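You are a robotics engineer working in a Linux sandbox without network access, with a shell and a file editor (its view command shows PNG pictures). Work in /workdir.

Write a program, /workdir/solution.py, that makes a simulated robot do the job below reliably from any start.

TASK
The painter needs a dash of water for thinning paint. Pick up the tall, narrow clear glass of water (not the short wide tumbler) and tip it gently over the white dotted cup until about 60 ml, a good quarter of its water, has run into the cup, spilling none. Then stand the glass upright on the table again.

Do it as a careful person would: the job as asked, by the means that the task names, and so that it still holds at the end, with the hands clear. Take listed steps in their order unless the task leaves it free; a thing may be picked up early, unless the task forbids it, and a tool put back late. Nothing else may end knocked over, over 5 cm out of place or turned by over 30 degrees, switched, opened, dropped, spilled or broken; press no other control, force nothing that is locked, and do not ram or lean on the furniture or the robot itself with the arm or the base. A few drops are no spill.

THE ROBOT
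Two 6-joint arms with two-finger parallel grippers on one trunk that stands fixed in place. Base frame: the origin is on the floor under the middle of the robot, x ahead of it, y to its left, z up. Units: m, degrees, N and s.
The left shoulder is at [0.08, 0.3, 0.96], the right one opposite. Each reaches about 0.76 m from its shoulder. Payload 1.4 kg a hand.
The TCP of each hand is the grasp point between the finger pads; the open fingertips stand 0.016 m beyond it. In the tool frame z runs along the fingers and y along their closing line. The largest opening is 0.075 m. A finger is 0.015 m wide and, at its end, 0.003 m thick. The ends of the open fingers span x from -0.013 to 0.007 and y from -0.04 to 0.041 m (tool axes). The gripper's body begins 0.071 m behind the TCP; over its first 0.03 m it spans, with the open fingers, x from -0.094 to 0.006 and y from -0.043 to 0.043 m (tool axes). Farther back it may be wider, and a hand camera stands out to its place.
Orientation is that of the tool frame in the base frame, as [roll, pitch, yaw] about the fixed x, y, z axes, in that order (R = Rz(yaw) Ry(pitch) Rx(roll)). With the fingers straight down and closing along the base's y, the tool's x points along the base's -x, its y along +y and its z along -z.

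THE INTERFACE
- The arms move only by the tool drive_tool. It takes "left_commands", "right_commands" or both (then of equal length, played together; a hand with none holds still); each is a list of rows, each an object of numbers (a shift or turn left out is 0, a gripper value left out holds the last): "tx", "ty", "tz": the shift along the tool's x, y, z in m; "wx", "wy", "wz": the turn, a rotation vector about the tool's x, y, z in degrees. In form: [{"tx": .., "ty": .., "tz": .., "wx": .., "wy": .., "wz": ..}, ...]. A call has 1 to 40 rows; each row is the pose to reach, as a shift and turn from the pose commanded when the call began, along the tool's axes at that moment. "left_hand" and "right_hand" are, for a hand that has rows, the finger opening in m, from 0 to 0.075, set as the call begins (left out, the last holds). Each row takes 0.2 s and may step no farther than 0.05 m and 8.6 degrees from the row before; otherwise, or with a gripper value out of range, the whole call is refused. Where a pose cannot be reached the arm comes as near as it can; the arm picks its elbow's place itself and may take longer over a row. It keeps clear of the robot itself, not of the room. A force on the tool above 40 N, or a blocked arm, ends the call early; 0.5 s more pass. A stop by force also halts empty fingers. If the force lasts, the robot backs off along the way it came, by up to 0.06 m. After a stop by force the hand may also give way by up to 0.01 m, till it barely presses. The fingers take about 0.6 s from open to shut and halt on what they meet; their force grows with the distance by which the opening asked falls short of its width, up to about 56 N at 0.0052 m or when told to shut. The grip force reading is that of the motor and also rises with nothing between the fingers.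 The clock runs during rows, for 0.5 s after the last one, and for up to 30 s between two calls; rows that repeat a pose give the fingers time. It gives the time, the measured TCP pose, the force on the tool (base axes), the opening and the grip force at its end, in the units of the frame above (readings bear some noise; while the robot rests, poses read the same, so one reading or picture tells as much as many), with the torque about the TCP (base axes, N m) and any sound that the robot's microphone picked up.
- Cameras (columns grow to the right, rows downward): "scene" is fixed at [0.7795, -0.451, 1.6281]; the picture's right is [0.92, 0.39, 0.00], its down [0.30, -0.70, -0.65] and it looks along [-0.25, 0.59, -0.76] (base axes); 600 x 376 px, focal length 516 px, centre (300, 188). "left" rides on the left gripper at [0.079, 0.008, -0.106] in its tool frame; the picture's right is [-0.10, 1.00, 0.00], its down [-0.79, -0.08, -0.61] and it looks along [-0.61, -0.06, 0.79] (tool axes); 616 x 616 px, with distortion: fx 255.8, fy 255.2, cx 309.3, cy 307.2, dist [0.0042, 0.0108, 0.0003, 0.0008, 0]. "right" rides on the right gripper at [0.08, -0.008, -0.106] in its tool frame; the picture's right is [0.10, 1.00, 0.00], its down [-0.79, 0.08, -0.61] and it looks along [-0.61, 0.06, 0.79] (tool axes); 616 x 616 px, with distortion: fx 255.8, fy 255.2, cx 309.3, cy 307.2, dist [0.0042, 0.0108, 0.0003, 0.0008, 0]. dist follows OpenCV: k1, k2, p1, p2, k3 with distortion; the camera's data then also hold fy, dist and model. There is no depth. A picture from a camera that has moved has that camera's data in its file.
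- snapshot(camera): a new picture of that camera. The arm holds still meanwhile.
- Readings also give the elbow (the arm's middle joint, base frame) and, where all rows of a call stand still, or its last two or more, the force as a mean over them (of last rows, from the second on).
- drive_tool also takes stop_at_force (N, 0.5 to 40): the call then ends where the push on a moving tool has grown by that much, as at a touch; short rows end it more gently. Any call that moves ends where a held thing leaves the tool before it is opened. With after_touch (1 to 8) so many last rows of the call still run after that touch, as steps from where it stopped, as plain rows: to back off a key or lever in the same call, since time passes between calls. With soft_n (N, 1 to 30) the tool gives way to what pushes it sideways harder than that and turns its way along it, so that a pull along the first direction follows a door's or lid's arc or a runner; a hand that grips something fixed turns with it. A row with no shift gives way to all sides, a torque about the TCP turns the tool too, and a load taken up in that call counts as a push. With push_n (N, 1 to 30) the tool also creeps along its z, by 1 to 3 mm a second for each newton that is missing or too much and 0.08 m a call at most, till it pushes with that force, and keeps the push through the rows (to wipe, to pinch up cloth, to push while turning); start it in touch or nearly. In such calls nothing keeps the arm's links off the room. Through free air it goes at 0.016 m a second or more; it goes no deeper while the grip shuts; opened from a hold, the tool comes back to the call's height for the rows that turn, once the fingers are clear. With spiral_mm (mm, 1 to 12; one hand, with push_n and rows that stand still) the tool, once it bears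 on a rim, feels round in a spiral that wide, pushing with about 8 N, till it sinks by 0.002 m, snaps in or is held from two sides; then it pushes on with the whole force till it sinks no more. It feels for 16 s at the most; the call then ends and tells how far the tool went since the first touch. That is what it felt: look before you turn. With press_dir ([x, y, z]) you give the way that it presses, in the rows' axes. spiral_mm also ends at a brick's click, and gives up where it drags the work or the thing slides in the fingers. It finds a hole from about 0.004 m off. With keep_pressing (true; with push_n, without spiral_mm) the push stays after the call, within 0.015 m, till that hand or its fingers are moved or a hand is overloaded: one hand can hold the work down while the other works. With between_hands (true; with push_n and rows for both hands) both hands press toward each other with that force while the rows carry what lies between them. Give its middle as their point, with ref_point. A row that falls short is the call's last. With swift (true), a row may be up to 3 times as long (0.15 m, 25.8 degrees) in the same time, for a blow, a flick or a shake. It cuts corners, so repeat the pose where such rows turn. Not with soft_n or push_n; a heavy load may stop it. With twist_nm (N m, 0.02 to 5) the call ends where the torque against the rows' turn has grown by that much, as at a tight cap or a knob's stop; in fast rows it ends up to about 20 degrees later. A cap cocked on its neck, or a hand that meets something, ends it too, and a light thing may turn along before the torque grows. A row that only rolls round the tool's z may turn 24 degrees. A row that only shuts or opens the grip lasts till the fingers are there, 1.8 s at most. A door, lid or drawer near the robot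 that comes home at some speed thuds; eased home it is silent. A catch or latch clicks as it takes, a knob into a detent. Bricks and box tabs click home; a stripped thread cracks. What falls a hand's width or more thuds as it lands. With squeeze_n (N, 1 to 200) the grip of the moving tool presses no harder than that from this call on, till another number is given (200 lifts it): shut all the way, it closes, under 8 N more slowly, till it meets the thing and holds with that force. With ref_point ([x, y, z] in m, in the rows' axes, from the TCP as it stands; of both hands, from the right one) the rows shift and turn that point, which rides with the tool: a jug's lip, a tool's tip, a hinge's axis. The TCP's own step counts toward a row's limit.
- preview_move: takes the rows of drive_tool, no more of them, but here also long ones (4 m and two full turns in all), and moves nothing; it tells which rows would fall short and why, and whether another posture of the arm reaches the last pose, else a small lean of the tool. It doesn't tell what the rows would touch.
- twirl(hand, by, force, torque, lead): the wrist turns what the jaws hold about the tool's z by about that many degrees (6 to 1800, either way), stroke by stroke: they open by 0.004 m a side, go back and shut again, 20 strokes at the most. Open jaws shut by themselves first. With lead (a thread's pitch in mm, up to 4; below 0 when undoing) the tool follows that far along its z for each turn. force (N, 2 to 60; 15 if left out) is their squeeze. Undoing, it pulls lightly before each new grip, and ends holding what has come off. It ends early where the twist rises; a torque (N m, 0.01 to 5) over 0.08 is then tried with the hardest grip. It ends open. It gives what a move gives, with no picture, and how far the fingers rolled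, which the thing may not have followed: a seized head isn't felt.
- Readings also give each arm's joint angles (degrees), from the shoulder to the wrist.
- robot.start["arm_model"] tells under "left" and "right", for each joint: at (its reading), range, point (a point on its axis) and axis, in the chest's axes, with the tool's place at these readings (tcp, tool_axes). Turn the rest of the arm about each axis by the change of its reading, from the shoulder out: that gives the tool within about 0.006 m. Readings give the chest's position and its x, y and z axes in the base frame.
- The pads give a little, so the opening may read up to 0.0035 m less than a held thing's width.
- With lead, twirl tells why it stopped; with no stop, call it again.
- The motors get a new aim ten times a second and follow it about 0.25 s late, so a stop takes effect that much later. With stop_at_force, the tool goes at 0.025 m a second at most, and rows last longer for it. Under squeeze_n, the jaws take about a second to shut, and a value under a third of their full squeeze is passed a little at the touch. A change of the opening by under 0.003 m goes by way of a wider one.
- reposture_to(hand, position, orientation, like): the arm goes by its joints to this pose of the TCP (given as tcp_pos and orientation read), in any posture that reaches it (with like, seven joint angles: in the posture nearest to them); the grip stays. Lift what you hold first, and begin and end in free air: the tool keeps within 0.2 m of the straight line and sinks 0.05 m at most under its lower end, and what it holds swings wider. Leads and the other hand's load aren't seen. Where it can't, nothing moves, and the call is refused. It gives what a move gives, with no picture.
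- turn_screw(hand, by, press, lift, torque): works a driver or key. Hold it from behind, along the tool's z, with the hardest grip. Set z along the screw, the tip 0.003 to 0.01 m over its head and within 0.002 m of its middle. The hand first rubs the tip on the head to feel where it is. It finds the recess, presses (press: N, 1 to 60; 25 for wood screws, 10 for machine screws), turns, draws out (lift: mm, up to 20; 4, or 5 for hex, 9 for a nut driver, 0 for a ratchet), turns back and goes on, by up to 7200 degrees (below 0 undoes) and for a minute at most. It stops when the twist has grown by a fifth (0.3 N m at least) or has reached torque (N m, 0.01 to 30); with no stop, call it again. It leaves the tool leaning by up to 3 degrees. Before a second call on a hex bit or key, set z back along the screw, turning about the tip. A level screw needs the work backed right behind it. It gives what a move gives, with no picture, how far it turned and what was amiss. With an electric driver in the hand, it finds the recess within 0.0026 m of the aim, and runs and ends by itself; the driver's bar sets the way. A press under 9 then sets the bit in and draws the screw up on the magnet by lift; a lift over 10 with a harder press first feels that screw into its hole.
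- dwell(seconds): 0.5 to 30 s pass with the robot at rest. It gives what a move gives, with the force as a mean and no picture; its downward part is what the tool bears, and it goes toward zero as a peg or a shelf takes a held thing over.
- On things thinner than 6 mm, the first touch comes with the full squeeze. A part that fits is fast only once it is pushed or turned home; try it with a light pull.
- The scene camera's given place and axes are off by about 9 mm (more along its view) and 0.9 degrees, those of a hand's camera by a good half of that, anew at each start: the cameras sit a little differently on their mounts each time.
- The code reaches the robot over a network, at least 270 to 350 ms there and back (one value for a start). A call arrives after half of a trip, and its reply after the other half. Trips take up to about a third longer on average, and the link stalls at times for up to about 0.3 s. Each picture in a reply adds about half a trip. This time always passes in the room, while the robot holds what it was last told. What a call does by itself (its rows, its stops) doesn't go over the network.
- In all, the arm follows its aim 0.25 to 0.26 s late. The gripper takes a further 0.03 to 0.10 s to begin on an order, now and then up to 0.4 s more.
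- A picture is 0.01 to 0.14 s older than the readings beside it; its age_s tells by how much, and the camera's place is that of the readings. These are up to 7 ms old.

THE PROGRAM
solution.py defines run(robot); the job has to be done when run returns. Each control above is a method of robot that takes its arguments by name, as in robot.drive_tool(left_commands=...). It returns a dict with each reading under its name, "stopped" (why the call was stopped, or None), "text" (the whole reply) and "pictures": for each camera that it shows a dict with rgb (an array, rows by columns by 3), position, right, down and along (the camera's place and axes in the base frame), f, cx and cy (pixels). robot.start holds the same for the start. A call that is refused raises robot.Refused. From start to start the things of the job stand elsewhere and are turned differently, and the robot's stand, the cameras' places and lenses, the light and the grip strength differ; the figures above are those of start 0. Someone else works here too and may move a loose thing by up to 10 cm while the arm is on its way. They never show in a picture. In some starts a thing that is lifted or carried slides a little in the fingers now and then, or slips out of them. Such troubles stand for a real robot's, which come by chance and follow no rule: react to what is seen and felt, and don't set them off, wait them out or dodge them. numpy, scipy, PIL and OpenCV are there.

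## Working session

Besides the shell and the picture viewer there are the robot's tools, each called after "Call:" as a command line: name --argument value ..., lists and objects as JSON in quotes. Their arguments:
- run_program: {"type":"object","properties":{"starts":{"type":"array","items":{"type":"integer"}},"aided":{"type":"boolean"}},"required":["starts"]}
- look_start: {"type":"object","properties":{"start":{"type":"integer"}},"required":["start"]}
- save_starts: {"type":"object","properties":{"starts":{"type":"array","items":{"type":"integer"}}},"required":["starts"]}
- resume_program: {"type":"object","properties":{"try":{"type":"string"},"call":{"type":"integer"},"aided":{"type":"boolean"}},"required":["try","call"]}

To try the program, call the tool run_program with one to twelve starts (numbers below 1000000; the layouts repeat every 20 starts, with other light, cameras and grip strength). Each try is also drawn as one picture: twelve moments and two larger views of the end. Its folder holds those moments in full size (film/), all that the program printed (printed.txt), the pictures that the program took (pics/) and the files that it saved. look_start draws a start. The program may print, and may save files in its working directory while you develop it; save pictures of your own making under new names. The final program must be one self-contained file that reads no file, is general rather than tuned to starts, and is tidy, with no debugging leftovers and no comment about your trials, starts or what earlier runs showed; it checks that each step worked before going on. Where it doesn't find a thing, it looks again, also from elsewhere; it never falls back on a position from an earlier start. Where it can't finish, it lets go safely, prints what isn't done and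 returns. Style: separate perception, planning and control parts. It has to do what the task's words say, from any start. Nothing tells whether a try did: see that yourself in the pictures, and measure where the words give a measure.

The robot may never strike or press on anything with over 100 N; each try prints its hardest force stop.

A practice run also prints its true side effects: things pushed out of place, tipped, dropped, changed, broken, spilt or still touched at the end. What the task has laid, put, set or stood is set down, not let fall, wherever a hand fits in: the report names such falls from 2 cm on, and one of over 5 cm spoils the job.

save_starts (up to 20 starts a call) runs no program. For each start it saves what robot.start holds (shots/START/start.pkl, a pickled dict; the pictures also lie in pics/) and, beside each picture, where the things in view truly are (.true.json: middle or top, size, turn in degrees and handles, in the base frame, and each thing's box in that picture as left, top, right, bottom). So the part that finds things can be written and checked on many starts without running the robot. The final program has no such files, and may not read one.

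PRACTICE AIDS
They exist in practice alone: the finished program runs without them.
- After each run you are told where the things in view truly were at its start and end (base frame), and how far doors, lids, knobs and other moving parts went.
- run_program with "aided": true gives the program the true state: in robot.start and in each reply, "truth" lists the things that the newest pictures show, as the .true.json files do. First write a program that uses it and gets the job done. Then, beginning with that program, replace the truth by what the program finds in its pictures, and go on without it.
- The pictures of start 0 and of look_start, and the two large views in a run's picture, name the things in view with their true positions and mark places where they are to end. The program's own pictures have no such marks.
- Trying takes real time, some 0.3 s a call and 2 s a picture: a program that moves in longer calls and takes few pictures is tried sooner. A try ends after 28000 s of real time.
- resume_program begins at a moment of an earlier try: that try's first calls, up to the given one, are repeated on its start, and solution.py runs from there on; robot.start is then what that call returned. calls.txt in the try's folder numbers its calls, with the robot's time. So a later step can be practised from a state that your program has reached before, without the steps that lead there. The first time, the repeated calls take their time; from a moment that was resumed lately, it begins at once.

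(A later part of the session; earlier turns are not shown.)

```bash
cd /workdir; ls; ls runs | tail -20; wc -l dev/*.py; cat dev/sm.sh; cat runs/015_start47/trace.txt | cut -c1-260
```

```text
__pycache__
crops.py
dev
dump.py
pics
runs
shots
solution.py
start0
010_start38
011_start20
011_start28
011_start30
011_start35
012_start30
013_start28
013_start35
014_start30
014_start41
014_start42
014_start43
014_start45
014_start46
015_start41
015_start47
015_start49
015_start51
015_start52
015_start53
    17 dev/an1.py
    13 dev/an2.py
    64 dev/c1.py
    16 dev/cam.py
    12 dev/data.py
    18 dev/dev_log.py
    69 dev/dev_trace.py
    21 dev/devlib.py
    20 dev/e1.py
    35 dev/e2.py
    34 dev/e3.py
    16 dev/e4.py
    24 dev/e5.py
    36 dev/e6.py
    10 dev/e7.py
    39 dev/f1.py
    53 dev/g1.py
    34 dev/g2.py
    38 dev/kin.py
     8 dev/lib2.py
    10 dev/mont.py
    54 dev/mot.py
    35 dev/o1.py
   129 dev/p0_head.py
    95 dev/p1a_old.py
   104 dev/p1a_pic.py
   220 dev/p1b_see.py
   206 dev/p2_old.py
   235 dev/p2_plan.py
   152 dev/p3_arm.py
    86 dev/p3_old.py
   313 dev/p4_job.py
     1 dev/qc.py
    10 dev/s1.py
    33 dev/s2.py
    11 dev/t1.py
    10 dev/t2.py
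     8 dev/t3.py
    12 dev/t4.py
    10 dev/t5.py
    13 dev/th1.py
    15 dev/th2.py
    44 dev/w1.py
    38 dev/w2.py
    13 dev/w3.py
    21 dev/wl1.py
    22 dev/wl2.py
    21 dev/wl3.py
    12 dev/wl4.py
     6 dev/z1.py
    12 dev/z2.py
    15 dev/z3.py
    13 dev/z4.py
    10 dev/z5.py
  2566 total
#!/bin/bash
# short summary of traces
for d in "$@"; do t=$d/trace.txt; echo "== $d: $(grep -m1 plan_job $t | cut -c18-) | maxgap $(grep -o 'gap [0-9]*' $t | cut -c5- | sort -n | tail -1) | minfit $(grep -o ' s0\.[0-9]*' $t | cut -c3- | sort -n | head -1) cup $(grep fit_cup $t | awk '{printf "%s:%s ",$2,$4}')| levels $(grep water_level $t | awk '{printf "%s ",$3}')"; grep -E "PRINT|POUR" $t | cut -c1-170 | tr '\n' ' '; echo; done
survey
  pic 0 scene  tall 564,-15,835 0 dott 588,209,798 0
    find_glass 0.59 569,-25,760
    find_cup 0.65 577,204,760 h308
approach
    plan_job 0.65 left h0.082 yaw -33 cost 2.6
  move 18 t 14.3 W 0.0 gap 6 err -2,-1,-1 dq 0,-1,4,-5,-6,2 w 0.0752   
  pic 1 scene  tall 564,-15,835 0 dott 588,209,798 0
    find_glass 0.58 569,-25,760
    find_cup 0.64 577,205,760 h308
  pic 2 left off 0,0,0,0,0,0 tall 564,-15,835 0 dott 588,209,798 0
    mount_error 0.71 -8,-1,8
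    fit_glass 0.56 s0.56 d -10,2,1 lean [ 0.3 -0.1] tilt 0.3 foot 561,-18,761
  move 7 t 25.2 W 0.0 gap 3 err 1,1,-2 dq 1,2,-2,4,8,-1 w 0.0752   
  pic 3 left off 0,0,0,-3,0,1 tall 564,-15,835 0 dott 588,209,798 0
    fit_glass 0.51 s0.51 d -1,4,1 lean [ 0.3 -0.4] tilt 0.5 foot 564,-14,764
  move 4 t 29.6 W 0.0 gap 4 err -2,1,-2 dq -1,-1,4,0,-2,3 w 0.0752   
  pic 4 left off 0,0,0,-4,4,5 tall 564,-15,835 0 dott 588,209,798 0
    fit_glass 0.57 s0.57 d 1,1,0 lean [ 0.3 -0.4] tilt 0.5 foot 566,-13,765
  move 5 t 34.4 W 0.0 gap 5 err 0,1,0 dq -1,-1,1,0,-1,-2 w 0.0752   
  pic 5 left off 0,0,0,-5,6,7 tall 564,-15,835 0 dott 588,209,798 0
    fit_glass 0.55 s0.55 d 1,0,1 lean [-0.  -0.2] tilt 0.2 foot 568,-14,766
pick_up
  pic 6 left off 0,0,0,-5,-1,6 tall 564,-15,835 0 dott 588,209,798 0
    fit_glass 0.57 s0.57 d -1,0,0 lean [ 0.  -0.1] tilt 0.1 foot 566,-16,767
    water_level 0.65 96.3
  move 9 t 46.2 W 5.0 gap 8 err 12,-7,37 dq -1,-16,-14,-25,-1,0 w 0.06   
  pic 7 left off 0,0,0,-5,-1,6 tall 560,-12,835 1 dott 588,209,798 0
    fit_glass 0.15 s0.16 d -3,2,2 lean [ 0.4 -1.5] tilt 5.4 foot 585,-22,835
    fit_glass 0.19 s0.21 d -10,0,32 lean [12.2  0.1] tilt 6.7 foot 562,-13,840
PRINT Trouble: the glass is not in the hand.
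put_down
lower
tilt_to 0.0
carry_to
  move 3 t 52.0 W 5.0 gap 15 err 11,-7,36 dq 1,-16,-10,-33,1,1 w 0.06   
  pic 8 left off 0,0,0,-5,-1,6 tall 560,-12,835 0 dott 588,209,798 0
    fit_glass 0.14 s0.14 d 0,0,0 lean [ 0.5 -1. ] tilt 5.5 foot 585,-27,832
    fit_glass 0.19 s0.22 d -10,0,31 lean [11.8 -0.6] tilt 6.1 foot 562,-13,838
  move 14 t 60.6 W 0.0 gap 0 err 21,-14,72 dq -1,-24,-12,-100,-8,4 w 0.06 stopped in row 14 (left hand): the arm was blocked; the commanded pose is now the measured one  
PRINT Trouble: the left arm was stopped: stopped in row 14 (left hand): the arm was blocked; the commanded pose is now the measured one.
put_down
lower
tilt_to 0.0
carry_to
  move 5 t 64.3 W 5.0 gap 2 err 12,-10,39 dq 3,-13,-8,-53,4,0 w 0.06   
  pic 9 left off 0,0,0,-5,-1,6 tall 555,-9,838 7 dott 588,209,798 0
    fit_glass 0.13 s0.14 d -1,0,-2 lean [ 2.5 -1.1] tilt 5.1 foot 586,-27,835
    fit_glass 0.20 s0.24 d -11,1,29 lean [15.6 -0.5] tilt 8.4 foot 560,-12,840
  move 14 t 71.6 W 0.0 gap 0 err 21,-12,75 dq -3,-35,-14,-74,-6,5 w 0.0 stopped in row 9 (left hand): the held thing left the tool; the commanded pose is now the measured one  
PRINT Trouble: the left arm was stopped: stopped in row 9 (left hand): the held thing left the tool; the commanded pose is now the measured one.
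let_go
  move 9 t 77.6 W 0.0 gap 7 err 0,0,0 dq 0,1,0,-2,1,1 w 0.0744   
back_away
  move 7 t 80.0 W 0.0 gap 7 err 0,2,0 dq -2,-2,1,2,0,-3 w 0.0744   
  pic 10 scene  tall 541,-2,835 0 dott 588,209,798 0
    find_glass 0.59 547,-13,760
survey
  pic 11 scene  tall 541,-2,835 0 dott 588,209,798 0
    find_glass 0.59 547,-13,760
    find_cup 0.65 576,205,760 h308
approach
    plan_job 0.65 left h0.082 yaw -33 cost 2.7
  move 18 t 94.0 W 0.0 gap 5 err 2,0,-2 dq -2,7,-3,-1,0,3 w 0.0744   
  pic 12 scene  tall 541,-2,835 0 dott 588,209,798 0
    find_glass 0.58 547,-13,760
    find_cup 0.64 577,204,760 h309
  pic 13 left off 0,0,0,-5,-1,6 tall 541,-2,835 0 dott 588,209,798 0
    mount_error 0.73 0,0,-1
    fit_glass 0.49 s0.49 d -9,0,4 lean [-1.   0.2] tilt 1.0 foot 541,-8,764
  move 7 t 102.5 W 0.0 gap 4 err -4,0,0 dq 2,-6,6,4,-1,-2 w 0.0744   
  pic 14 left off 0,0,0,-2,2,7 tall 541,-2,835 0 dott 588,209,798 0
    fit_glass 0.43 s0.43 d -1,3,1 lean [-0.1 -0.2] tilt 0.2 foot 541,-2,763
  move 4 t 106.5 W 0.0 gap 4 err 0,1,-1 dq -3,0,1,2,-5,-1 w 0.0744   
  pic 15 left off 0,0,0,-1,3,8 tall 541,-2,835 0 dott 588,209,798 0
    fit_glass 0.46 s0.46 d 1,2,1 lean [ 0.4 -0. ] tilt 0.4 foot 541,0,763
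  move 5 t 110.7 W 0.0 gap 5 err 1,-1,0 dq 2,1,-2,0,3,-1 w 0.0744   
  pic 16 left off 0,0,0,-1,3,8 tall 541,-2,835 0 dott 588,209,798 0
    fit_glass 0.46 s0.46 d 1,0,1 lean [0.4 0.1] tilt 0.4 foot 542,-1,764
pick_up
  pic 17 left off 0,0,0,-3,-2,6 tall 541,-2,835 0 dott 588,209,798 0
    fit_glass 0.46 s0.46 d -1,0,0 lean [ 0.2 -0.1] tilt 0.3 foot 542,-2,766
    water_level 0.57 95.4
  move 9 t 121.0 W 5.0 gap 49 err -1,1,-3 dq -1,0,3,1,-1,0 w 0.0608   
  pic 18 left off 0,0,0,-3,-2,6 tall 539,0,860 0 dott 588,209,798 0
    fit_glass 0.56 s0.56 d -1,0,-1 lean [-0.5 -0.3] tilt 0.4 foot 541,-1,793
    water_level 0.54 96.0
take_aim
  pic 19 scene  tall 539,0,860 0 dott 588,209,798 0
    find_cup 0.64 577,204,760 h308
carry_to
  move 10 t 129.3 W 5.0 gap 37 err 0,-2,3 dq 3,-1,-3,0,5,2 w 0.0608   
  pic 20 left off 0,0,0,-3,-2,6 tall 546,79,865 4 dott 588,209,798 0
    fit_glass 0.53 s0.54 d -2,0,-4 lean [-2.6 -0.6] tilt 3.0 foot 552,78,795
    water_level 0.59 95.7
  pic 21 scene  tall 545,79,864 4 dott 588,209,798 0
    find_cup 0.64 577,204,760 h308
tilt_to 35.0
  move 12 t 138.0 W 5.0 gap 47 err -1,0,-2 dq 0,1,3,-4,-1,2 w 0.0608  TILT want 35.0 est 35.2 true 35 
  pic 22 left off 0,0,0,-3,-2,6 tall 549,86,879 35 dott 588,209,798 0
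    fit_glass 0.56 s0.56 d 0,0,0 lean [0.  0.1] tilt 35.3 foot 543,45,824
    fit_cup 0.45 d 12,4,-4
tilt_to 52.0
  move 6 t 143.6 W 5.0 gap 43 err 0,1,2 dq -1,-4,0,3,-1,-1 w 0.0608  TILT want 52.0 est 52.0 true 52 
  pic 23 left off 0,0,0,-3,-2,6 tall 566,110,888 52 dott 588,209,798 0
    fit_glass 0.53 s0.53 d 0,0,0 lean [ 0.1 -0.1] tilt 51.9 foot 557,54,848
    fit_cup 0.54 d -4,-1,1
tip
POUR 80 -75 0.056 q [14, 30, 116, -32, 85, 55]
  move 27 t 153.3 W 4.4 gap 41 err 1,0,-2 dq 1,4,-2,-1,2,-4 w 0.0604  TILT want 52.0 est 41.0 true 40 
tilt_to 0.0
  move 14 t 157.7 W 4.4 gap 33 err 0,1,1 dq -2,-4,4,-1,-3,2 w 0.0604   
  pic 24 left off 0,0,0,-3,-2,6 tall 555,84,865 1 dott 588,209,798 0
    fit_glass 0.54 s0.54 d 0,0,0 lean [-0.1  0. ] tilt 0.4 foot 558,82,794
    water_level 0.62 74.5
put_down
lower
tilt_to 0.0
carry_to
  move 10 t 163.9 W 4.4 gap 41 err -1,-2,0 dq 2,0,1,-3,1,1 w 0.0608   
  pic 25 left off 0,0,0,-3,-2,6 tall 539,-4,859 2 dott 588,209,798 0
    fit_glass 0.47 s0.48 d 0,0,-4 lean [-1.9 -0.3] tilt 1.9 foot 544,-5,791
    water_level 0.67 74.5
  move 12 t 169.8 W 0.0 gap 7 err 0,-1,1 dq -1,0,-2,1,-5,0 w 0.0608   
  pic 26 left off 0,0,0,-3,-2,6 tall 540,-4,835 0 dott 588,209,798 0
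    fit_glass 0.40 s0.40 d 0,0,0 lean [ 0.1 -0. ] tilt 0.2 foot 543,-4,766
    fit_glass 0.39 s0.40 d 0,0,25 lean [ 0.1 -0. ] tilt 0.2 foot 543,-4,766
    water_level 0.64 74.4
let_go
  move 9 t 179.4 W 0.0 gap 6 err -1,-1,0 dq 2,0,3,-4,1,1 w 0.0744   
  pic 27 left off 0,0,0,-3,-2,6 tall 540,-5,835 0 dott 588,209,798 0
    fit_glass 0.42 s0.42 d -1,-4,0 lean [ 0.7 -0. ] tilt 0.7 foot 539,-6,765
back_away
  move 5 t 184.4 W 0.0 gap 7 err -2,1,1 dq -1,-6,3,4,-1,-2 w 0.0744   
PRINT About 59 ml have left the glass.
```

```bash
cd /workdir; cat dev/p0_head.py dev/p3_arm.py
```

```text
"""Pour about 60 ml of water from the tall glass into the dotted cup and stand the glass back.

Parts: geometry, perception (pictures to places and water levels), planning (kinematics,
clearance, choice of grasp and pour) and control (moving the soft arms, the job's steps).
Lengths are in m, angles in degrees, volumes in ml.
"""
from dataclasses import dataclass

import cv2
import numpy as np
from scipy.optimize import brentq, least_squares
from scipy.spatial.transform import Rotation

# ---------------------------------------------------------------- the things

TABLE_Z = 0.76
WANTED_ML = 60.0

GLASS_HEIGHT = 0.150
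GLASS_FOOT_RADIUS = 0.0297
GLASS_RIM_RADIUS = 0.0316
GLASS_BASE = 0.0137  # thickness of its bottom
GLASS_WALL = 0.0012
FULL_LEVEL = 0.097   # level at which the glass holds four helpings, nearly
GLASS_WEIGHT = 2.85   # N, empty
GLASS_BALANCE = 0.058  # height of its centre of mass
WATER_INDEX = 1.33

CUP_HEIGHT = 0.076
CUP_RADIUS = 0.050
CUP_PROFILE = np.polyfit((0.008, 0.020, 0.035, 0.050, 0.068),  # radius of its wall by height
                         (0.032, 0.0358, 0.042, 0.0446, 0.0459), 3)

# ------------------------------------------------------------------ geometry

X_AXIS, Y_AXIS, Z_AXIS = np.eye(3)


def turn(axis, degrees):
    """Rotation matrix (or a stack of them) about a unit axis."""
    return Rotation.from_rotvec(np.multiply.outer(degrees, axis), degrees=True).as_matrix()


def rotvec(rotation):
    return Rotation.from_matrix(rotation).as_rotvec(degrees=True)


def pose(rotation=np.eye(3), position=(0.0, 0.0, 0.0)):
    """4 x 4 pose (or a stack of them)."""
    rotation, position = np.asarray(rotation, float), np.asarray(position, float)
    out = np.zeros(np.broadcast_shapes(rotation.shape[:-2], position.shape[:-1]) + (4, 4))
    out[..., :3, :3], out[..., :3, 3], out[..., 3, 3] = rotation, position, 1.0
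    return out


def carry(frame, points):
    """Points given in a frame (or a stack of frames), expressed in its parent."""
    return points @ np.swapaxes(frame[..., :3, :3], -1, -2) + frame[..., None, :3, 3]


def unit(vectors):
    return vectors / np.maximum(np.linalg.norm(vectors, axis=-1, keepdims=True), 1e-12)


def heading(degrees):
    a = np.radians(degrees)
    return np.stack([np.cos(a), np.sin(a), np.zeros_like(a)], -1)


def bearing(vector):
    return np.degrees(np.arctan2(vector[..., 1], vector[..., 0]))


def nearest_rotation(matrix):
    u, _, v = np.linalg.svd(matrix)
    return u @ v


def blend(start, end, share):
    """The pose (or poses) at this share of the straight way from start to end."""
    spin = rotvec(end[:3, :3] @ start[:3, :3].T)
    return pose(turn(spin, share) @ start[:3, :3],
                start[:3, 3] + np.multiply.outer(share, end[:3, 3] - start[:3, 3]))


def between(start, end, step, swing):
    """Poses from start (left out) to end, no farther apart than this step and this turn."""
    shift = np.linalg.norm(end[:3, 3] - start[:3, 3])
    spin = np.linalg.norm(rotvec(end[:3, :3] @ start[:3, :3].T))
    count = int(np.ceil(max(shift / step, spin / swing, 1)))
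    return blend(start, end, np.arange(1, count + 1) / count)


def glass_radius(height):
    return GLASS_FOOT_RADIUS + (GLASS_RIM_RADIUS - GLASS_FOOT_RADIUS) * height / GLASS_HEIGHT


def inner_radius(height):
    return glass_radius(height) - GLASS_WALL


def upright(foot, yaw):
    """Pose of a standing thing: origin in the middle of its foot, z up, x on this bearing."""
    return pose(turn(Z_AXIS, yaw), foot)


def water_ml(level, tilt=0.0):
    """Water in the glass when it stands at this level on the side toward which the glass tips."""
    radius = inner_radius((level + GLASS_BASE) / 2)
    across = np.linspace(-radius, radius, 401)
    depth = np.maximum(level - GLASS_BASE - (radius - across) * np.tan(np.radians(tilt)), 0)
    return 1e6 * (depth * 2 * np.sqrt(np.abs(radius ** 2 - across ** 2))).sum() * radius / 200


def level_of(millilitres):
    return brentq(lambda level: water_ml(level) - millilitres, GLASS_BASE, GLASS_HEIGHT)


def brim_tilt(millilitres):
    """Tilt at which this much water reaches the lip."""
    return brentq(lambda tilt: water_ml(GLASS_HEIGHT, tilt) - millilitres, 0.0, 89.0)


@dataclass
class Cup:
    foot: np.ndarray
    handle: float  # bearing


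# ------------------------------------------------------------------- control

class Halt(Exception):
    """A step did not work."""


class Arm:
    """One soft arm. Its poses are the readings, set right by what its camera has seen."""

    FRICTION = np.array([0.22, 0.75, 0.5, 0.8, 0.4, 0.25])    # degrees by which a joint trails
    OFFSET_SPREAD = np.array([0.5, 0.5, 0.7, 2.5, 2.0, 2.5])  # degrees by which it may be misread
    LIFTING = np.array([False, True, True, True, False, False])  # the joints that bear a load

    def __init__(self, robot, hand):
        self.robot, self.hand = robot, hand
        self.side = 1 if hand == "left" else -1
        self.chain = Chain(robot.start, hand)
        self.weight, self.centre = 0.0, np.zeros(3)
        self.lead, self.bias, self.offset = np.zeros((3, 6))
        self.verticals = []
        self.adrift = False  # a stop has changed the aim
        self._note(robot.start)
        self.command = self.reading
        self.given_mount = np.linalg.inv(self.reading) @ camera_frame(robot.start["pictures"][hand])
        self.mount = self.given_mount

    @property
    def q(self):
        return self.angles + self.offset

    @property
    def tool(self):
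        return self.chain.forward(self.q[None])[0][0]

    @property
    def width(self):
        return self.reply[f"{self.hand}_width"]

    def _read(self, reading, seed):
        self.reading = reading
        self.angles = self.chain.inverse(reading[None], seed)[0][0]

    def _note(self, reply):
        self.reply = reply
        spin = Rotation.from_euler("xyz", reply[f"{self.hand}_orientation"], degrees=True)
        self._read(pose(spin.as_matrix(), reply[f"{self.hand}_tcp_pos"]),
                   np.array(reply[f"{self.hand}_joint angles"])[self.chain.joints])

    def _call(self, control, command, **arguments):
        try:
            self._note(control(**arguments))
        except self.robot.Refused as refusal:
            raise Halt(f"a move of the {self.hand} arm was refused: {refusal}") from None
        self.command = command
        if self.reply["stopped"]:
            self.command, self.adrift = self.reading, True
            raise Halt(f"the {self.hand} arm was stopped: {self.reply['stopped']}")

    def _send(self, commands, **options):
        commands = np.concatenate([between(a, b, 0.048, 8.2)
                                   for a, b in zip([self.command, *commands], commands)])
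        for part in np.array_split(commands, (len(commands) + 39) // 40):
            steps = np.linalg.inv(self.command) @ part
            rows = [dict(zip(("tx", "ty", "tz", "wx", "wy", "wz"), row))
                    for row in np.hstack([steps[:, :3, 3], rotvec(steps[:, :3, :3])]).tolist()]
            self._call(self.robot.drive_tool, part[-1], **{f"{self.hand}_commands": rows}, **options)

    def _follow(self, path, weights):
        """Follow joint vectors, leading each joint by its friction and its sag under the weights."""
        leads = []
        for move in np.diff(np.vstack([self.q, path]), axis=0):
            self.lead = np.clip(self.lead + 3 * move, -self.FRICTION, self.FRICTION)
            leads.append(self.lead)
        sag = self.chain.sag(path, weights, self.centre)
        aims = path - self.offset + self.bias - sag + leads
        self.weight = weights[-1]
        if self.weight:
            # A loaded arm that rests far below its aim counts as blocked: let friction carry a share.
            share = np.interp(self.chain.droop(path[-1:], self.weight)[0], (0.05, 0.065), (0.7, 1.2))
            eased = np.where(self.LIFTING, share * self.FRICTION * np.sign(sag[-1]), self.lead)
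            aims = np.vstack([aims, aims[-1], aims[-1], aims[-1] - self.lead + eased])
            self.lead = eased
        self._send(self.chain.forward(aims)[0])
        self.bias = np.clip(self.bias + 0.6 * (path[-1] - self.q), -1.5, 1.5)

    def run(self, tools, weights=None):
        """Go to the first of the poses and through the others, one a row, bearing these weights."""
        way_in = between(self.tool, tools[0], 0.016, 5.0)[:-1]
        path, reached = self.chain.inverse(np.concatenate([way_in, tools]), self.q)
        if not reached.all():
            raise Halt(f"the {self.hand} arm cannot reach where it has to go")
        weights = np.full(len(tools), self.weight) if weights is None else weights
        self._follow(path, np.r_[np.full(len(way_in), self.weight), weights])

    def line(self, tool, step=0.012):
        self.run(between(self.tool, tool, step, 4.0))

    def swing_to(self, tool):
        """Go by the joints, empty and in free air."""
        goal = self.chain.inverse(tool[None])[0][0]
        count = int(np.abs(goal - self.q).max() / 5) + 2
        self._follow(np.linspace(self.q, goal, count + 1)[1:], np.zeros(count))

    def _aim_anew(self, tool, **options):
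        self.lead, self.bias = np.zeros((2, 6))
        self._call(self.robot.reposture_to, tool, hand=self.hand, position=tool[:3, 3].tolist(),
                   orientation=Rotation.from_matrix(tool[:3, :3]).as_euler("xyz", True).tolist(),
                   **options)
        self.adrift = False

    def park(self):
        """Go up and aside, out of the way of the other arm and of the scene camera."""
        self._aim_anew(pose(turn(Z_AXIS, 25 * self.side) @ turn(Y_AXIS, 170),
                            (0.30, 0.42 * self.side, 0.98)))

    def stay(self, weight):
        """Aim anew at the present pose, bearing this weight: after a stop the aim is not known."""
        aim = self.angles - self.chain.sag(self.q[None], weight, self.centre)
        self.weight = weight
        self._aim_anew(self.chain.forward(aim)[0][0], like=self.reply[f"{self.hand}_joint angles"])

    def fingers(self, width):
        self._send(np.repeat(self.command[None], 4, 0), **{f"{self.hand}_hand": width})

    def look(self):
        picture = Picture(self.robot.snapshot(camera=self.hand)["pictures"][self.hand], doubt=0.06)
        self._read(picture.frame @ np.linalg.inv(self.given_mount), self.angles)
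        picture.frame = self.tool @ self.mount
        return picture

    def calibrate(self, picture):
        """Set the camera's place right by a picture of the open fingers."""
        error = mount_error(picture, self.tool)
        if error is not None:
            self.mount = pose(position=error) @ self.mount
            picture.frame = self.tool @ self.mount

    def straighten(self, glass):
        """Set the readings right by the standing glass, and give its pose anew."""
        seen = np.linalg.inv(self.tool) @ glass
        self.verticals = self.verticals[-2:] + [(self.angles, seen[:3, 2])]
        angles, axes = (np.array(column) for column in zip(*self.verticals))

        def misfit(offset):
            ups = self.chain.forward(angles + offset)[0][:, :3, :3] @ axes[..., None]
            return np.r_[offset / self.OFFSET_SPREAD, np.degrees(ups[:, :2]).ravel() / 0.5]

        self.offset = least_squares(misfit, self.offset).x
        middle = carry(self.tool @ seen, GLASS_HEIGHT / 2 * Z_AXIS[None])[0]
        return upright(middle - GLASS_HEIGHT / 2 * Z_AXIS, bearing(glass[:3, 0]))
```

```bash
cd /workdir; cat dev/p4_job.py
```

```text
class Job:
    """The steps of the job, with what is known of the glass, its water and the cup."""

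    # Spreads of a fit: shifts along and turns about the glass's axes (x away from the hand, z up).
    FIRST_SIGHT = (0.018, 0.0, 0.012, 3.0, 3.0, 4.5)
    NEXT_SIGHT = (0.007, 0.0, 0.005, 1.2, 1.2, 2.0)
    IN_HAND = (0.004, 0.002, 0.005, 1.2, 2.0, 0.0)
    SLID = (0.006, 0.002, 0.025, 1.2, 6.0, 0.0)

    AIMING_TILTS = (35.0, 52.0)
    SHORT_ML = 9.0  # a helping that is short by more than this is topped up

    def __init__(self, robot):
        self.robot = robot
        self.arms = {hand: Arm(robot, hand) for hand in ("left", "right")}
        self.arm = None        # the arm that is out at the glass
        self.place = None      # pose of the glass on the table
        self.grip = None       # pose of the tool in the glass's frame, while the glass is held
        self.grip_sights = 0.0  # how many sights that pose is the mean of
        self.pour, self.tilt = None, 0.0
        self.cup = None
        self.shift = np.zeros(3)  # from places in the scene picture to places for the arm
        self.level, self.first_level = FULL_LEVEL, None
        self.levels_seen = []  # since the last pour
        self.hold_back = 2.0   # degrees by which running water lags behind the tilt
        self.stands = True

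    @property
    def poured(self):
        return 0.0 if self.first_level is None else water_ml(self.first_level) - water_ml(self.level)

    @property
    def weight(self):
        return GLASS_WEIGHT + 0.0098 * water_ml(self.level)

    # Looking

    def scene(self):
        return Picture(self.robot.snapshot(camera="scene")["pictures"]["scene"])

    def views(self):
        """Pictures of the table: from the scene camera, then from each hand."""
        yield self.scene()
        for arm in self.arms.values():
            arm.swing_to(pose(turn(Z_AXIS, -10 * arm.side) @ turn(Y_AXIS, 150),
                              (0.44, 0.12 * arm.side, 1.0)))
            pictures = [self.scene(), arm.look()]
            arm.park()
            yield from pictures

    def survey(self):
        """Find the glass and the cup; gives the glass's foot."""
        for arm in self.arms.values():
            arm.park()
        foot = self.cup = None
        for picture in self.views():
            foot = find_glass(picture, self.level) if foot is None else foot
            self.cup = self.cup or find_cup(picture)
            if foot is not None and self.cup:
                return foot
        raise Halt(f"the {'tall glass' if foot is None else 'dotted cup'} was not found")

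    def sight_glass(self, picture, spread):
        """Update the place of the standing glass from the hand's picture."""
        glass, score = fit_glass(picture, self.place, picture.position, spread, self.level)
        if score < 0.26:
            raise Halt("the glass does not stand where it was expected")
        self.place = self.arm.straighten(glass)

    def sight_grip(self):
        """Update the held glass's seat and its water level; gives the picture and how far it has slid."""
        picture, tool = self.arm.look(), self.arm.tool
        expected = self.held_glass()
        glass, score = fit_glass(picture, expected, tool[:3, 3], self.IN_HAND)
        if score < 0.45:
            other, more = fit_glass(picture, expected @ pose(position=-0.025 * Z_AXIS), tool[:3, 3], self.SLID)
            if more > score + 0.02:
                glass, score = other, more
        if score < 0.26:
            return picture, np.inf
        grip = np.linalg.inv(glass) @ tool
        slid = max(np.linalg.norm(grip[:3, 3] - self.grip[:3, 3]),
                   0.09 * np.linalg.norm(glass[:3, 2] - expected[:3, 2]))
        worth = 0.1 if self.tilt else 1.0  # a tipped glass shows its outline less clearly
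        self.grip_sights = worth + (self.grip_sights if slid < 0.0035 else 0.0)
        self.grip = blend(self.grip, grip, worth / self.grip_sights)
        self.arm.centre = carry(np.linalg.inv(self.grip), GLASS_BALANCE * Z_AXIS[None])[0]
        level = None if self.tilt else water_level(picture, glass, self.level)
        if level is not None:
            self.levels_seen.append(level)
            self.level = np.median(self.levels_seen)
        return picture, slid

    def held_glass(self):
        return self.arm.tool @ np.linalg.inv(self.grip)

    def under_hand(self):
        """The place on the table under the held glass."""
        glass = self.held_glass()
        return upright(np.r_[glass[:2, 3], self.place[2, 3]], bearing(glass[:3, 0]))

    def in_hand(self):
        return self.grip is not None and 0.055 < self.arm.width < 0.067

    def in_air(self):
        return self.in_hand() and self.held_glass()[2, 3] > self.place[2, 3] + 0.008

    # Taking the glass

    def approach(self, foot):
        """Bring the open fingers round the glass, looking at it on the way."""
        plan = plan_job({hand: arm.chain for hand, arm in self.arms.items()}, foot, self.cup)
        if plan is None:
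            raise Halt("no arm can take the glass and tip it over the cup")
        arm, self.place = self.arms[plan.hand], upright(foot, plan.yaw)
        arm.swing_to(self.place @ FIRST_LOOK)
        scene = self.scene()
        now, cup = find_glass(scene, self.level), find_cup(scene) or self.cup
        if (np.linalg.norm(cup.foot - self.cup.foot) > 0.015
                or now is not None and np.linalg.norm(now - foot) > 0.015):
            raise Halt("the glass or the cup has been moved")
        picture = arm.look()
        arm.calibrate(picture)
        self.arm = arm
        self.sight_glass(picture, self.FIRST_SIGHT)
        for distance in STAND_OFFS:
            for _ in range(4):
                arm.line(self.place @ backed_off(plan.grip, distance))
                self.sight_glass(arm.look(), self.NEXT_SIGHT)
                miss = (np.linalg.inv(self.place) @ arm.tool - backed_off(plan.grip, distance))[:3, 3]
                if np.all(np.abs(miss) < (0.005, 0.003 + distance ** 2 / 2, 0.005 + distance / 20)):
                    break
        if np.abs(miss).max() > 0.008:
            raise Halt("the fingers did not come round the glass")
        self.shift = self.place[:3, 3] - foot
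        self.cup = Cup(cup.foot + self.shift, cup.handle)

    def over(self, place):
        """Pose of the glass over a place on the table or, if that is far out, nearer to the arm."""
        reach = np.linalg.norm((place[:3, 3] - self.arm.chain.points[0])[:2])
        return place @ pose(position=(-np.clip(reach - 0.62, 0, STAND_OFFS[0]), 0.0, CARRY_HEIGHT))

    def pick_up(self):
        self.arm.fingers(0.0)
        self.grip = np.linalg.inv(self.place) @ self.arm.tool
        self.grip[1, 3], self.grip_sights = 0.0, 1.0
        self.check_hold()
        self.place = self.under_hand()
        up = raised(self.place, CARRY_HEIGHT)
        way = np.concatenate([[self.place] * 3, between(self.place, up, 0.008, 4.0), [up],
                              between(up, self.over(self.place), 0.015, 4.0)])
        self.stands = False
        self.arm.run(way @ self.grip, self.weight * np.minimum(np.arange(1, len(way) + 1) / 4, 1))
        self.check_hold()

    def check_hold(self):
        """Make sure that the glass sits well enough for pouring; gives what sight_grip gives."""
        picture, slid = self.sight_grip()
        if not self.in_hand() or np.isinf(slid):
            raise Halt("the glass is not in the hand")
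        if self.grip[2, 3] > 0.113 or abs(self.grip[0, 3]) > 0.016 or not -0.6 < self.grip[2, 2] < 0.1:
            raise Halt("the glass has slid in the fingers")
        return picture, slid

    # Pouring

    def carry_to(self, glass):
        way = plan_carry(self.arm.chain, self.grip, self.held_glass(), glass, self.cup)
        self.arm.run(way @ self.grip)

    def tilt_through(self, tilts, weights=None):
        self.tilt = max(self.tilt, tilts[-1])
        self.arm.run(self.pour.poses(self.cup, tilts) @ self.grip, weights)
        self.tilt = tilts[-1]

    def tilt_to(self, tilt):
        count = int(np.ceil(abs(tilt - self.tilt) / 3))
        if count:
            self.tilt_through(np.linspace(self.tilt, tilt, count + 1)[1:])

    def follow_cup(self):
        """Look for the cup in the scene picture; tells whether it has been moved."""
        cup = find_cup(self.scene())
        moved = cup is not None and np.linalg.norm(cup.foot + self.shift - self.cup.foot) > 0.02
        if moved:
            self.cup = Cup(cup.foot + self.shift, cup.handle)
        return moved

    def take_aim(self):
        """Bring the lip over the cup, just short of pouring; False if that has to be planned anew."""
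        self.follow_cup()
        self.pour, cost = plan_pour(self.arm.chain, self.grip, self.cup, self.held_glass()[:3, 3])
        if not np.isfinite(cost):
            raise Halt("the cup cannot be reached with this grip")
        self.carry_to(self.pour.poses(self.cup, [0.0])[0])
        if self.check_hold()[1] > 0.008 or self.follow_cup():
            return False
        for tilt in self.AIMING_TILTS:
            self.tilt_to(tilt)
            picture, slid = self.check_hold()
            cup = fit_cup(picture, self.cup)
            if cup is None or slid > 0.008:
                self.tilt_to(0.0)
                self.carry_to(self.over(self.place))
                return False
            self.cup = cup
        return True

    def tip(self):
        """Tip the glass in one even movement till it can hold no more than is to stay in it."""
        self.first_level = self.first_level or self.level
        left = water_ml(self.first_level) - WANTED_ML
        peak = brim_tilt(left) + self.hold_back
        rising = np.arange(peak, self.tilt + 0.5, -1.9)[::-1]
        tilts = np.r_[rising, [peak] * 7, np.arange(peak - 3, 40, -3.0)]
        before = self.weight
        self.level, self.levels_seen = level_of(left), []
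        self.tilt_through(tilts, np.interp(np.arange(len(tilts)) - len(rising), (-5, 3), (before, self.weight)))
        self.tilt_to(0.0)
        self.sight_grip()
        self.hold_back = min(peak - brim_tilt(water_ml(self.level)), self.hold_back + 2)

    def fill_cup(self):
        for _ in range(5):
            if self.take_aim():
                self.tip()
            if self.poured > WANTED_ML - self.SHORT_ML:
                return
        raise Halt("the cup did not get its water")

    # Standing the glass back

    def lower(self):
        """Carry the glass back, lower it and let the table take its weight."""
        self.tilt_to(0.0)
        self.place = plan_return(self.arm.chain, self.grip, self.place, self.under_hand(), self.cup)
        self.carry_to(self.over(self.place))
        self.sight_grip()
        corners = [self.over(self.place)] + [raised(self.place, z) for z in (CARRY_HEIGHT, 0.008, -0.001)]
        way = [glass for start, end, step in zip(corners, corners[1:], (0.015, 0.008, 0.003))
               for glass in between(start, end, step, 4.0)]
        way += way[-1:] * 4
        self.arm.run(way @ self.grip, self.arm.weight * np.minimum(np.arange(len(way))[::-1] / 4, 1))

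    def put_down(self):
        """Stand the glass on the table and see that it is down and upright."""
        if self.in_air():
            self.lower()
        for _ in range(4):
            if not self.in_hand():
                return
            self.sight_grip()
            leans = self.held_glass()[2, 2] < np.cos(np.radians(2.5))
            if not (self.arm.weight or leans or self.in_air()):
                return
            self.arm.weight = 0.0
            self.arm.line(raised(self.under_hand(), -0.002) @ self.grip, step=0.004)

    def let_go(self):
        """Open the fingers, draw straight back and see that the glass stands."""
        arm, was_held = self.arm, self.in_hand()
        if was_held:
            self.place = self.under_hand()
        elif self.grip is not None:
            self.place = upright(np.r_[arm.tool[:2, 3], self.place[2, 3]], bearing(arm.tool[:3, 2]))
        self.grip, self.tilt, arm.weight, arm.bias = None, 0.0, 0.0, np.zeros(6)
        arm.fingers(0.075)
        hand = np.linalg.inv(self.place) @ arm.tool
        arm.line(self.place @ backed_off(hand, max(hand[0, 3] + STAND_OFFS[0], 0.0)))
        if was_held:
            self.sight_glass(arm.look(), self.FIRST_SIGHT)
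            self.stands = True

    def back_away(self):
        self.arm.line(self.place @ FIRST_LOOK, step=0.02)

    def withdraw(self):
        """Leave the glass on the table and the hand clear of it, whatever state the job is in."""
        for step in (self.put_down, self.let_go, self.back_away):
            for _ in range(2):
                try:
                    if self.arm.adrift:
                        self.arm.stay(self.weight if self.in_air() else 0.0)
                    step()
                    break
                except Halt as trouble:
                    print(f"Trouble: {trouble}.")
        self.arm = None
        self.stands = self.stands or find_glass(self.scene(), self.level) is not None

    def attempt(self):
        try:
            self.approach(self.survey())
            self.stands = True
            self.pick_up()
            self.fill_cup()
        except Halt as trouble:
            print(f"Trouble: {trouble}.")
        if self.arm:
            self.withdraw()


def run(robot):
    job = Job(robot)
    for _ in range(5):
        job.attempt()
        if job.poured > WANTED_ML - 1.5 * job.SHORT_ML:
            break
    else:
        print("Not done: the cup has not got its water.")
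    if not job.stands:
        print("Not done: the glass was not seen standing on the table again.")
    print(f"About {job.poured:.0f} ml have left the glass.")
```

```bash
cd /workdir; ls runs/015_start47 runs/015_start47/film; cat runs/015_start47/calls.txt | cut -c1-200; cat dev/dev_trace.py; cat dev/mont.py dev/lib2.py
```

```text
runs/015_start47:
calls.txt
film
film.png
log.pkl
pics
printed.txt
solution.py
trace.txt
v00_scene.png
v01_scene.png
v02_left.png
v03_left.png
v04_left.png
v05_left.png
v06_left.png
v07_left.png
v08_left.png
v09_left.png
v10_scene.png
v11_scene.png
v12_scene.png
v13_left.png
v14_left.png
v15_left.png
v16_left.png
v17_left.png
v18_left.png
v19_scene.png
v20_left.png
v21_scene.png
v22_left.png
v23_left.png
v24_left.png
v25_left.png
v26_left.png
v27_left.png

runs/015_start47/film:
00_0s.png
01_14s.png
02_25s.png
03_40s.png
04_52s.png
05_78s.png
06_86s.png
07_102s.png
08_121s.png
09_132s.png
10_164s.png
11_185s.png
1 1.4 s reposture_to
2 2.8 s reposture_to
3 3.2 s snapshot
4 14.3 s drive_tool
5 14.9 s snapshot
6 19.9 s snapshot
7 25.2 s drive_tool
8 25.6 s snapshot
9 29.6 s drive_tool
10 29.9 s snapshot
11 34.4 s drive_tool
12 34.8 s snapshot
13 39.4 s drive_tool
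14 39.9 s snapshot
15 46.2 s drive_tool
16 46.6 s snapshot
17 52.0 s drive_tool
18 52.4 s snapshot
19 60.6 s drive_tool
20 61.8 s reposture_to
21 64.3 s drive_tool
22 64.8 s snapshot
23 71.6 s drive_tool
24 72.7 s reposture_to
25 74.9 s drive_tool
26 77.6 s drive_tool
27 80.0 s drive_tool
28 80.4 s snapshot
29 84.0 s reposture_to
30 85.1 s reposture_to
31 85.5 s snapshot
32 94.0 s drive_tool
33 94.4 s snapshot
34 98.0 s snapshot
35 102.5 s drive_tool
36 103.0 s snapshot
37 106.5 s drive_tool
38 106.9 s snapshot
39 110.7 s drive_tool
40 111.1 s snapshot
41 115.1 s drive_tool
42 115.5 s snapshot
43 121.0 s drive_tool
44 121.5 s snapshot
45 124.0 s snapshot
46 129.3 s drive_tool
47 129.8 s snapshot
48 132.3 s snapshot
49 138.0 s drive_tool
50 138.4 s snapshot
51 143.6 s drive_tool
52 144.0 s snapshot
53 153.3 s drive_tool
54 157.7 s drive_tool
55 158.1 s snapshot
56 163.9 s drive_tool
57 164.3 s snapshot
58 169.8 s drive_tool
59 170.4 s snapshot
60 176.6 s drive_tool
61 179.4 s drive_tool
62 179.8 s snapshot
63 184.4 s drive_tool


# ---- development tracing
import pickle,time
_LOG=[];_F=open('trace.txt','w');_LAST={};_JOB=[]
def _p(*a): print(*a,file=_F,flush=True)
def _r(v,k=1000): return ','.join(map(str,np.round(np.asarray(v)*k).astype(int)))
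_search=search
def search(*a,**k):
    r=_search(*a,**k);_LAST['v']=float(r[1]);return r
def _wrapf(name,fmt):
    f=globals()[name]
    def g(*a,**k):
        r=f(*a,**k);_p('   ',name,f"{_LAST.get('v',0):.2f}",fmt(r,a) if r is not None else None);return r
    globals()[name]=g
_wrapf('find_glass',lambda r,a:_r(r));_wrapf('find_cup',lambda r,a:_r(r.foot)+f' h{r.handle:.0f}')
_wrapf('fit_cup',lambda r,a:'d '+_r(r.foot-a[1].foot));_wrapf('water_level',lambda r,a:f'{r*1000:.1f}');_wrapf('mount_error',lambda r,a:_r(r))
_wrapf('fit_glass',lambda r,a:f"s{r[1]:.2f} d {_r((np.linalg.inv(a[1])@r[0])[:3]@(0,0,.08,1)-(0,0,.08))} lean {np.degrees((np.linalg.inv(a[1])@r[0])[:2,2]).round(1)} tilt {np.degrees(np.arccos(min(1,r[0][2,2]))):.1f} foot {_r(r[0][:3,3])}")
_pp=plan_pour
_wrapf('plan_job',lambda r,a:f'{r.hand} h{r.grip[2,3]} yaw {r.yaw:.0f} cost {r.cost:.1f}')
def _wrapm(cls,name):
    f=getattr(cls,name)
    def g(self,*a,**k):
        if cls is Job: _JOB[:]=[self]
        _p(name,*[round(x,1) for x in a if isinstance(x,float)]);return f(self,*a,**k)
    setattr(cls,name,g)
_tip=Job.tip
def _t(self): _p('POUR',round(self.pour.direction),self.pour.spin,self.pour.rise,'q',self.arm.q.round().astype(int).tolist());return _tip(self)
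Job.tip=_t
for n in 'survey approach pick_up take_aim tilt_to tip put_down lower let_go carry_to back_away'.split(): _wrapm(Job,n)
_fol=Arm._follow
def _follow(self,path,weights):
    try: _fol(self,path,weights)
    finally:
        T=self.chain.forward(path[-1:])[0][0]
        _p('  move',len(path),'t',self.reply['clock'],'W',round(self.weight,1),'gap',_r([np.linalg.norm(self.command[:3,3]-self.reading[:3,3])]),'err',_r(self.tool[:3,3]-T[:3,3]),'dq',_r(self.q-path[-1],10),'w',self.width,self.reply['stopped'] or '',_tilts(self),self.reply.get('sound') or '')
def _true_tilt(v):
    e=v['foot_top_z'][1]-v['foot_top_z'][0]
    ts=np.arange(v['tilt']-.6,v['tilt']+.6,.05);ex=.15*np.cos(np.radians(ts))+(.0297+.0316)*np.sin(np.radians(ts))
    return ts[np.argmin(np.abs(ex-e))]
def _tilts(arm):
    J=_JOB[0]
    if J.grip is None or arm.weight==0 or J.held_glass()[2,2]>.9: return ''
    t=[x for x in arm.reply.get('truth') or [] if x['name']=='tall glass']
    return f'TILT want {J.tilt:.1f} est {np.degrees(np.arccos(J.held_glass()[2,2])):.1f} '+(f"true {t[0]['tilt']}" if t else '')
Arm._follow=_follow
def _save(cam,P,rgb,arm=None):
    n=len(_LOG);J=_JOB[0]
    _LOG.append(dict(n=n,cam=cam,data={k:v for k,v in rgb.items() if k!='rgb'},frame=P.frame,tool=arm and arm.tool,q=arm and arm.q,grip=J.grip,place=J.place,level=J.level,tilt=J.tilt,cup=J.cup and (J.cup.foot,J.cup.handle),truth=_LAST.get('truth')))
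    cv2.imwrite(f'v{n:02d}_{cam}.png',rgb['rgb'][:,:,::-1]);pickle.dump(_LOG,open('log.pkl','wb'))
    t=_LAST.get('truth') or {}
    _p('  pic',n,cam,'off '+_r(arm.offset,10) if arm else '',*[f"{k[:4]} {_r(v['centre'])} {v['tilt']}" for k,v in t.items()])
class _Robot:
    def __init__(s,r): s.r=r
    def __getattr__(s,n): return getattr(s.r,n)
    def snapshot(s,camera):
        r=s.r.snapshot(camera=camera);_LAST['pic']=r['pictures'][camera]
        _LAST['truth']={x['name']:x for x in r.get('truth') or [] if x['name'] in('tall glass','dotted coffee cup')};return r
_look=Arm.look;_scene=Job.scene
def _l(self): P=_look(self);_save(self.hand,P,_LAST['pic'],self);return P
def _s(self): P=_scene(self);_save('scene',P,_LAST['pic']);return P
Arm.look=_l;Job.scene=_s
_run=run
def run(robot): _run(_Robot(robot))

_print=print
def print(*a,**k):
    _print(*a,**k)
    if 'file' not in k: _print('PRINT',*a,file=_F,flush=True)
import cv2,sys,numpy as np
def mont(ims,cols,out='/tmp/a.png',scale=1):
    ims=[cv2.resize(i,None,fx=scale,fy=scale,interpolation=cv2.INTER_AREA if scale<1 else cv2.INTER_CUBIC) for i in ims]
    h=max(i.shape[0] for i in ims);w=max(i.shape[1] for i in ims)
    ims=[cv2.copyMakeBorder(i,0,h-i.shape[0],0,w-i.shape[1],cv2.BORDER_CONSTANT) for i in ims]
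    while len(ims)%cols: ims.append(ims[0]*0)
    cv2.imwrite(out,np.vstack([np.hstack(ims[k:k+cols]) for k in range(0,len(ims),cols)]))
if __name__=='__main__':
    cols=int(sys.argv[1]);sc=float(sys.argv[2])
    mont([cv2.imread(f) for f in sys.argv[3:]],cols,scale=sc)
import os,sys,pickle,glob,cv2,numpy as np
src=''.join(open('/workdir/dev/'+f).read() for f in 'p0_head.py p1a_pic.py p1b_see.py p2_plan.py p3_arm.py p4_job.py'.split())
exec(compile(src,'parts','exec'),globals())
def load(run,n):
    L=pickle.load(open(f'/workdir/runs/{run}/log.pkl','rb'));e=L[n]
    d=dict(e['data']);d['rgb']=cv2.imread(f"/workdir/runs/{run}/v{n:02d}_{e['cam']}.png")[:,:,::-1]
    P=Picture(d,0.015 if e['cam']=='scene' else .06);P.frame=e['frame'];return P,e
def logs(run): return pickle.load(open(f'/workdir/runs/{run}/log.pkl','rb'))
```

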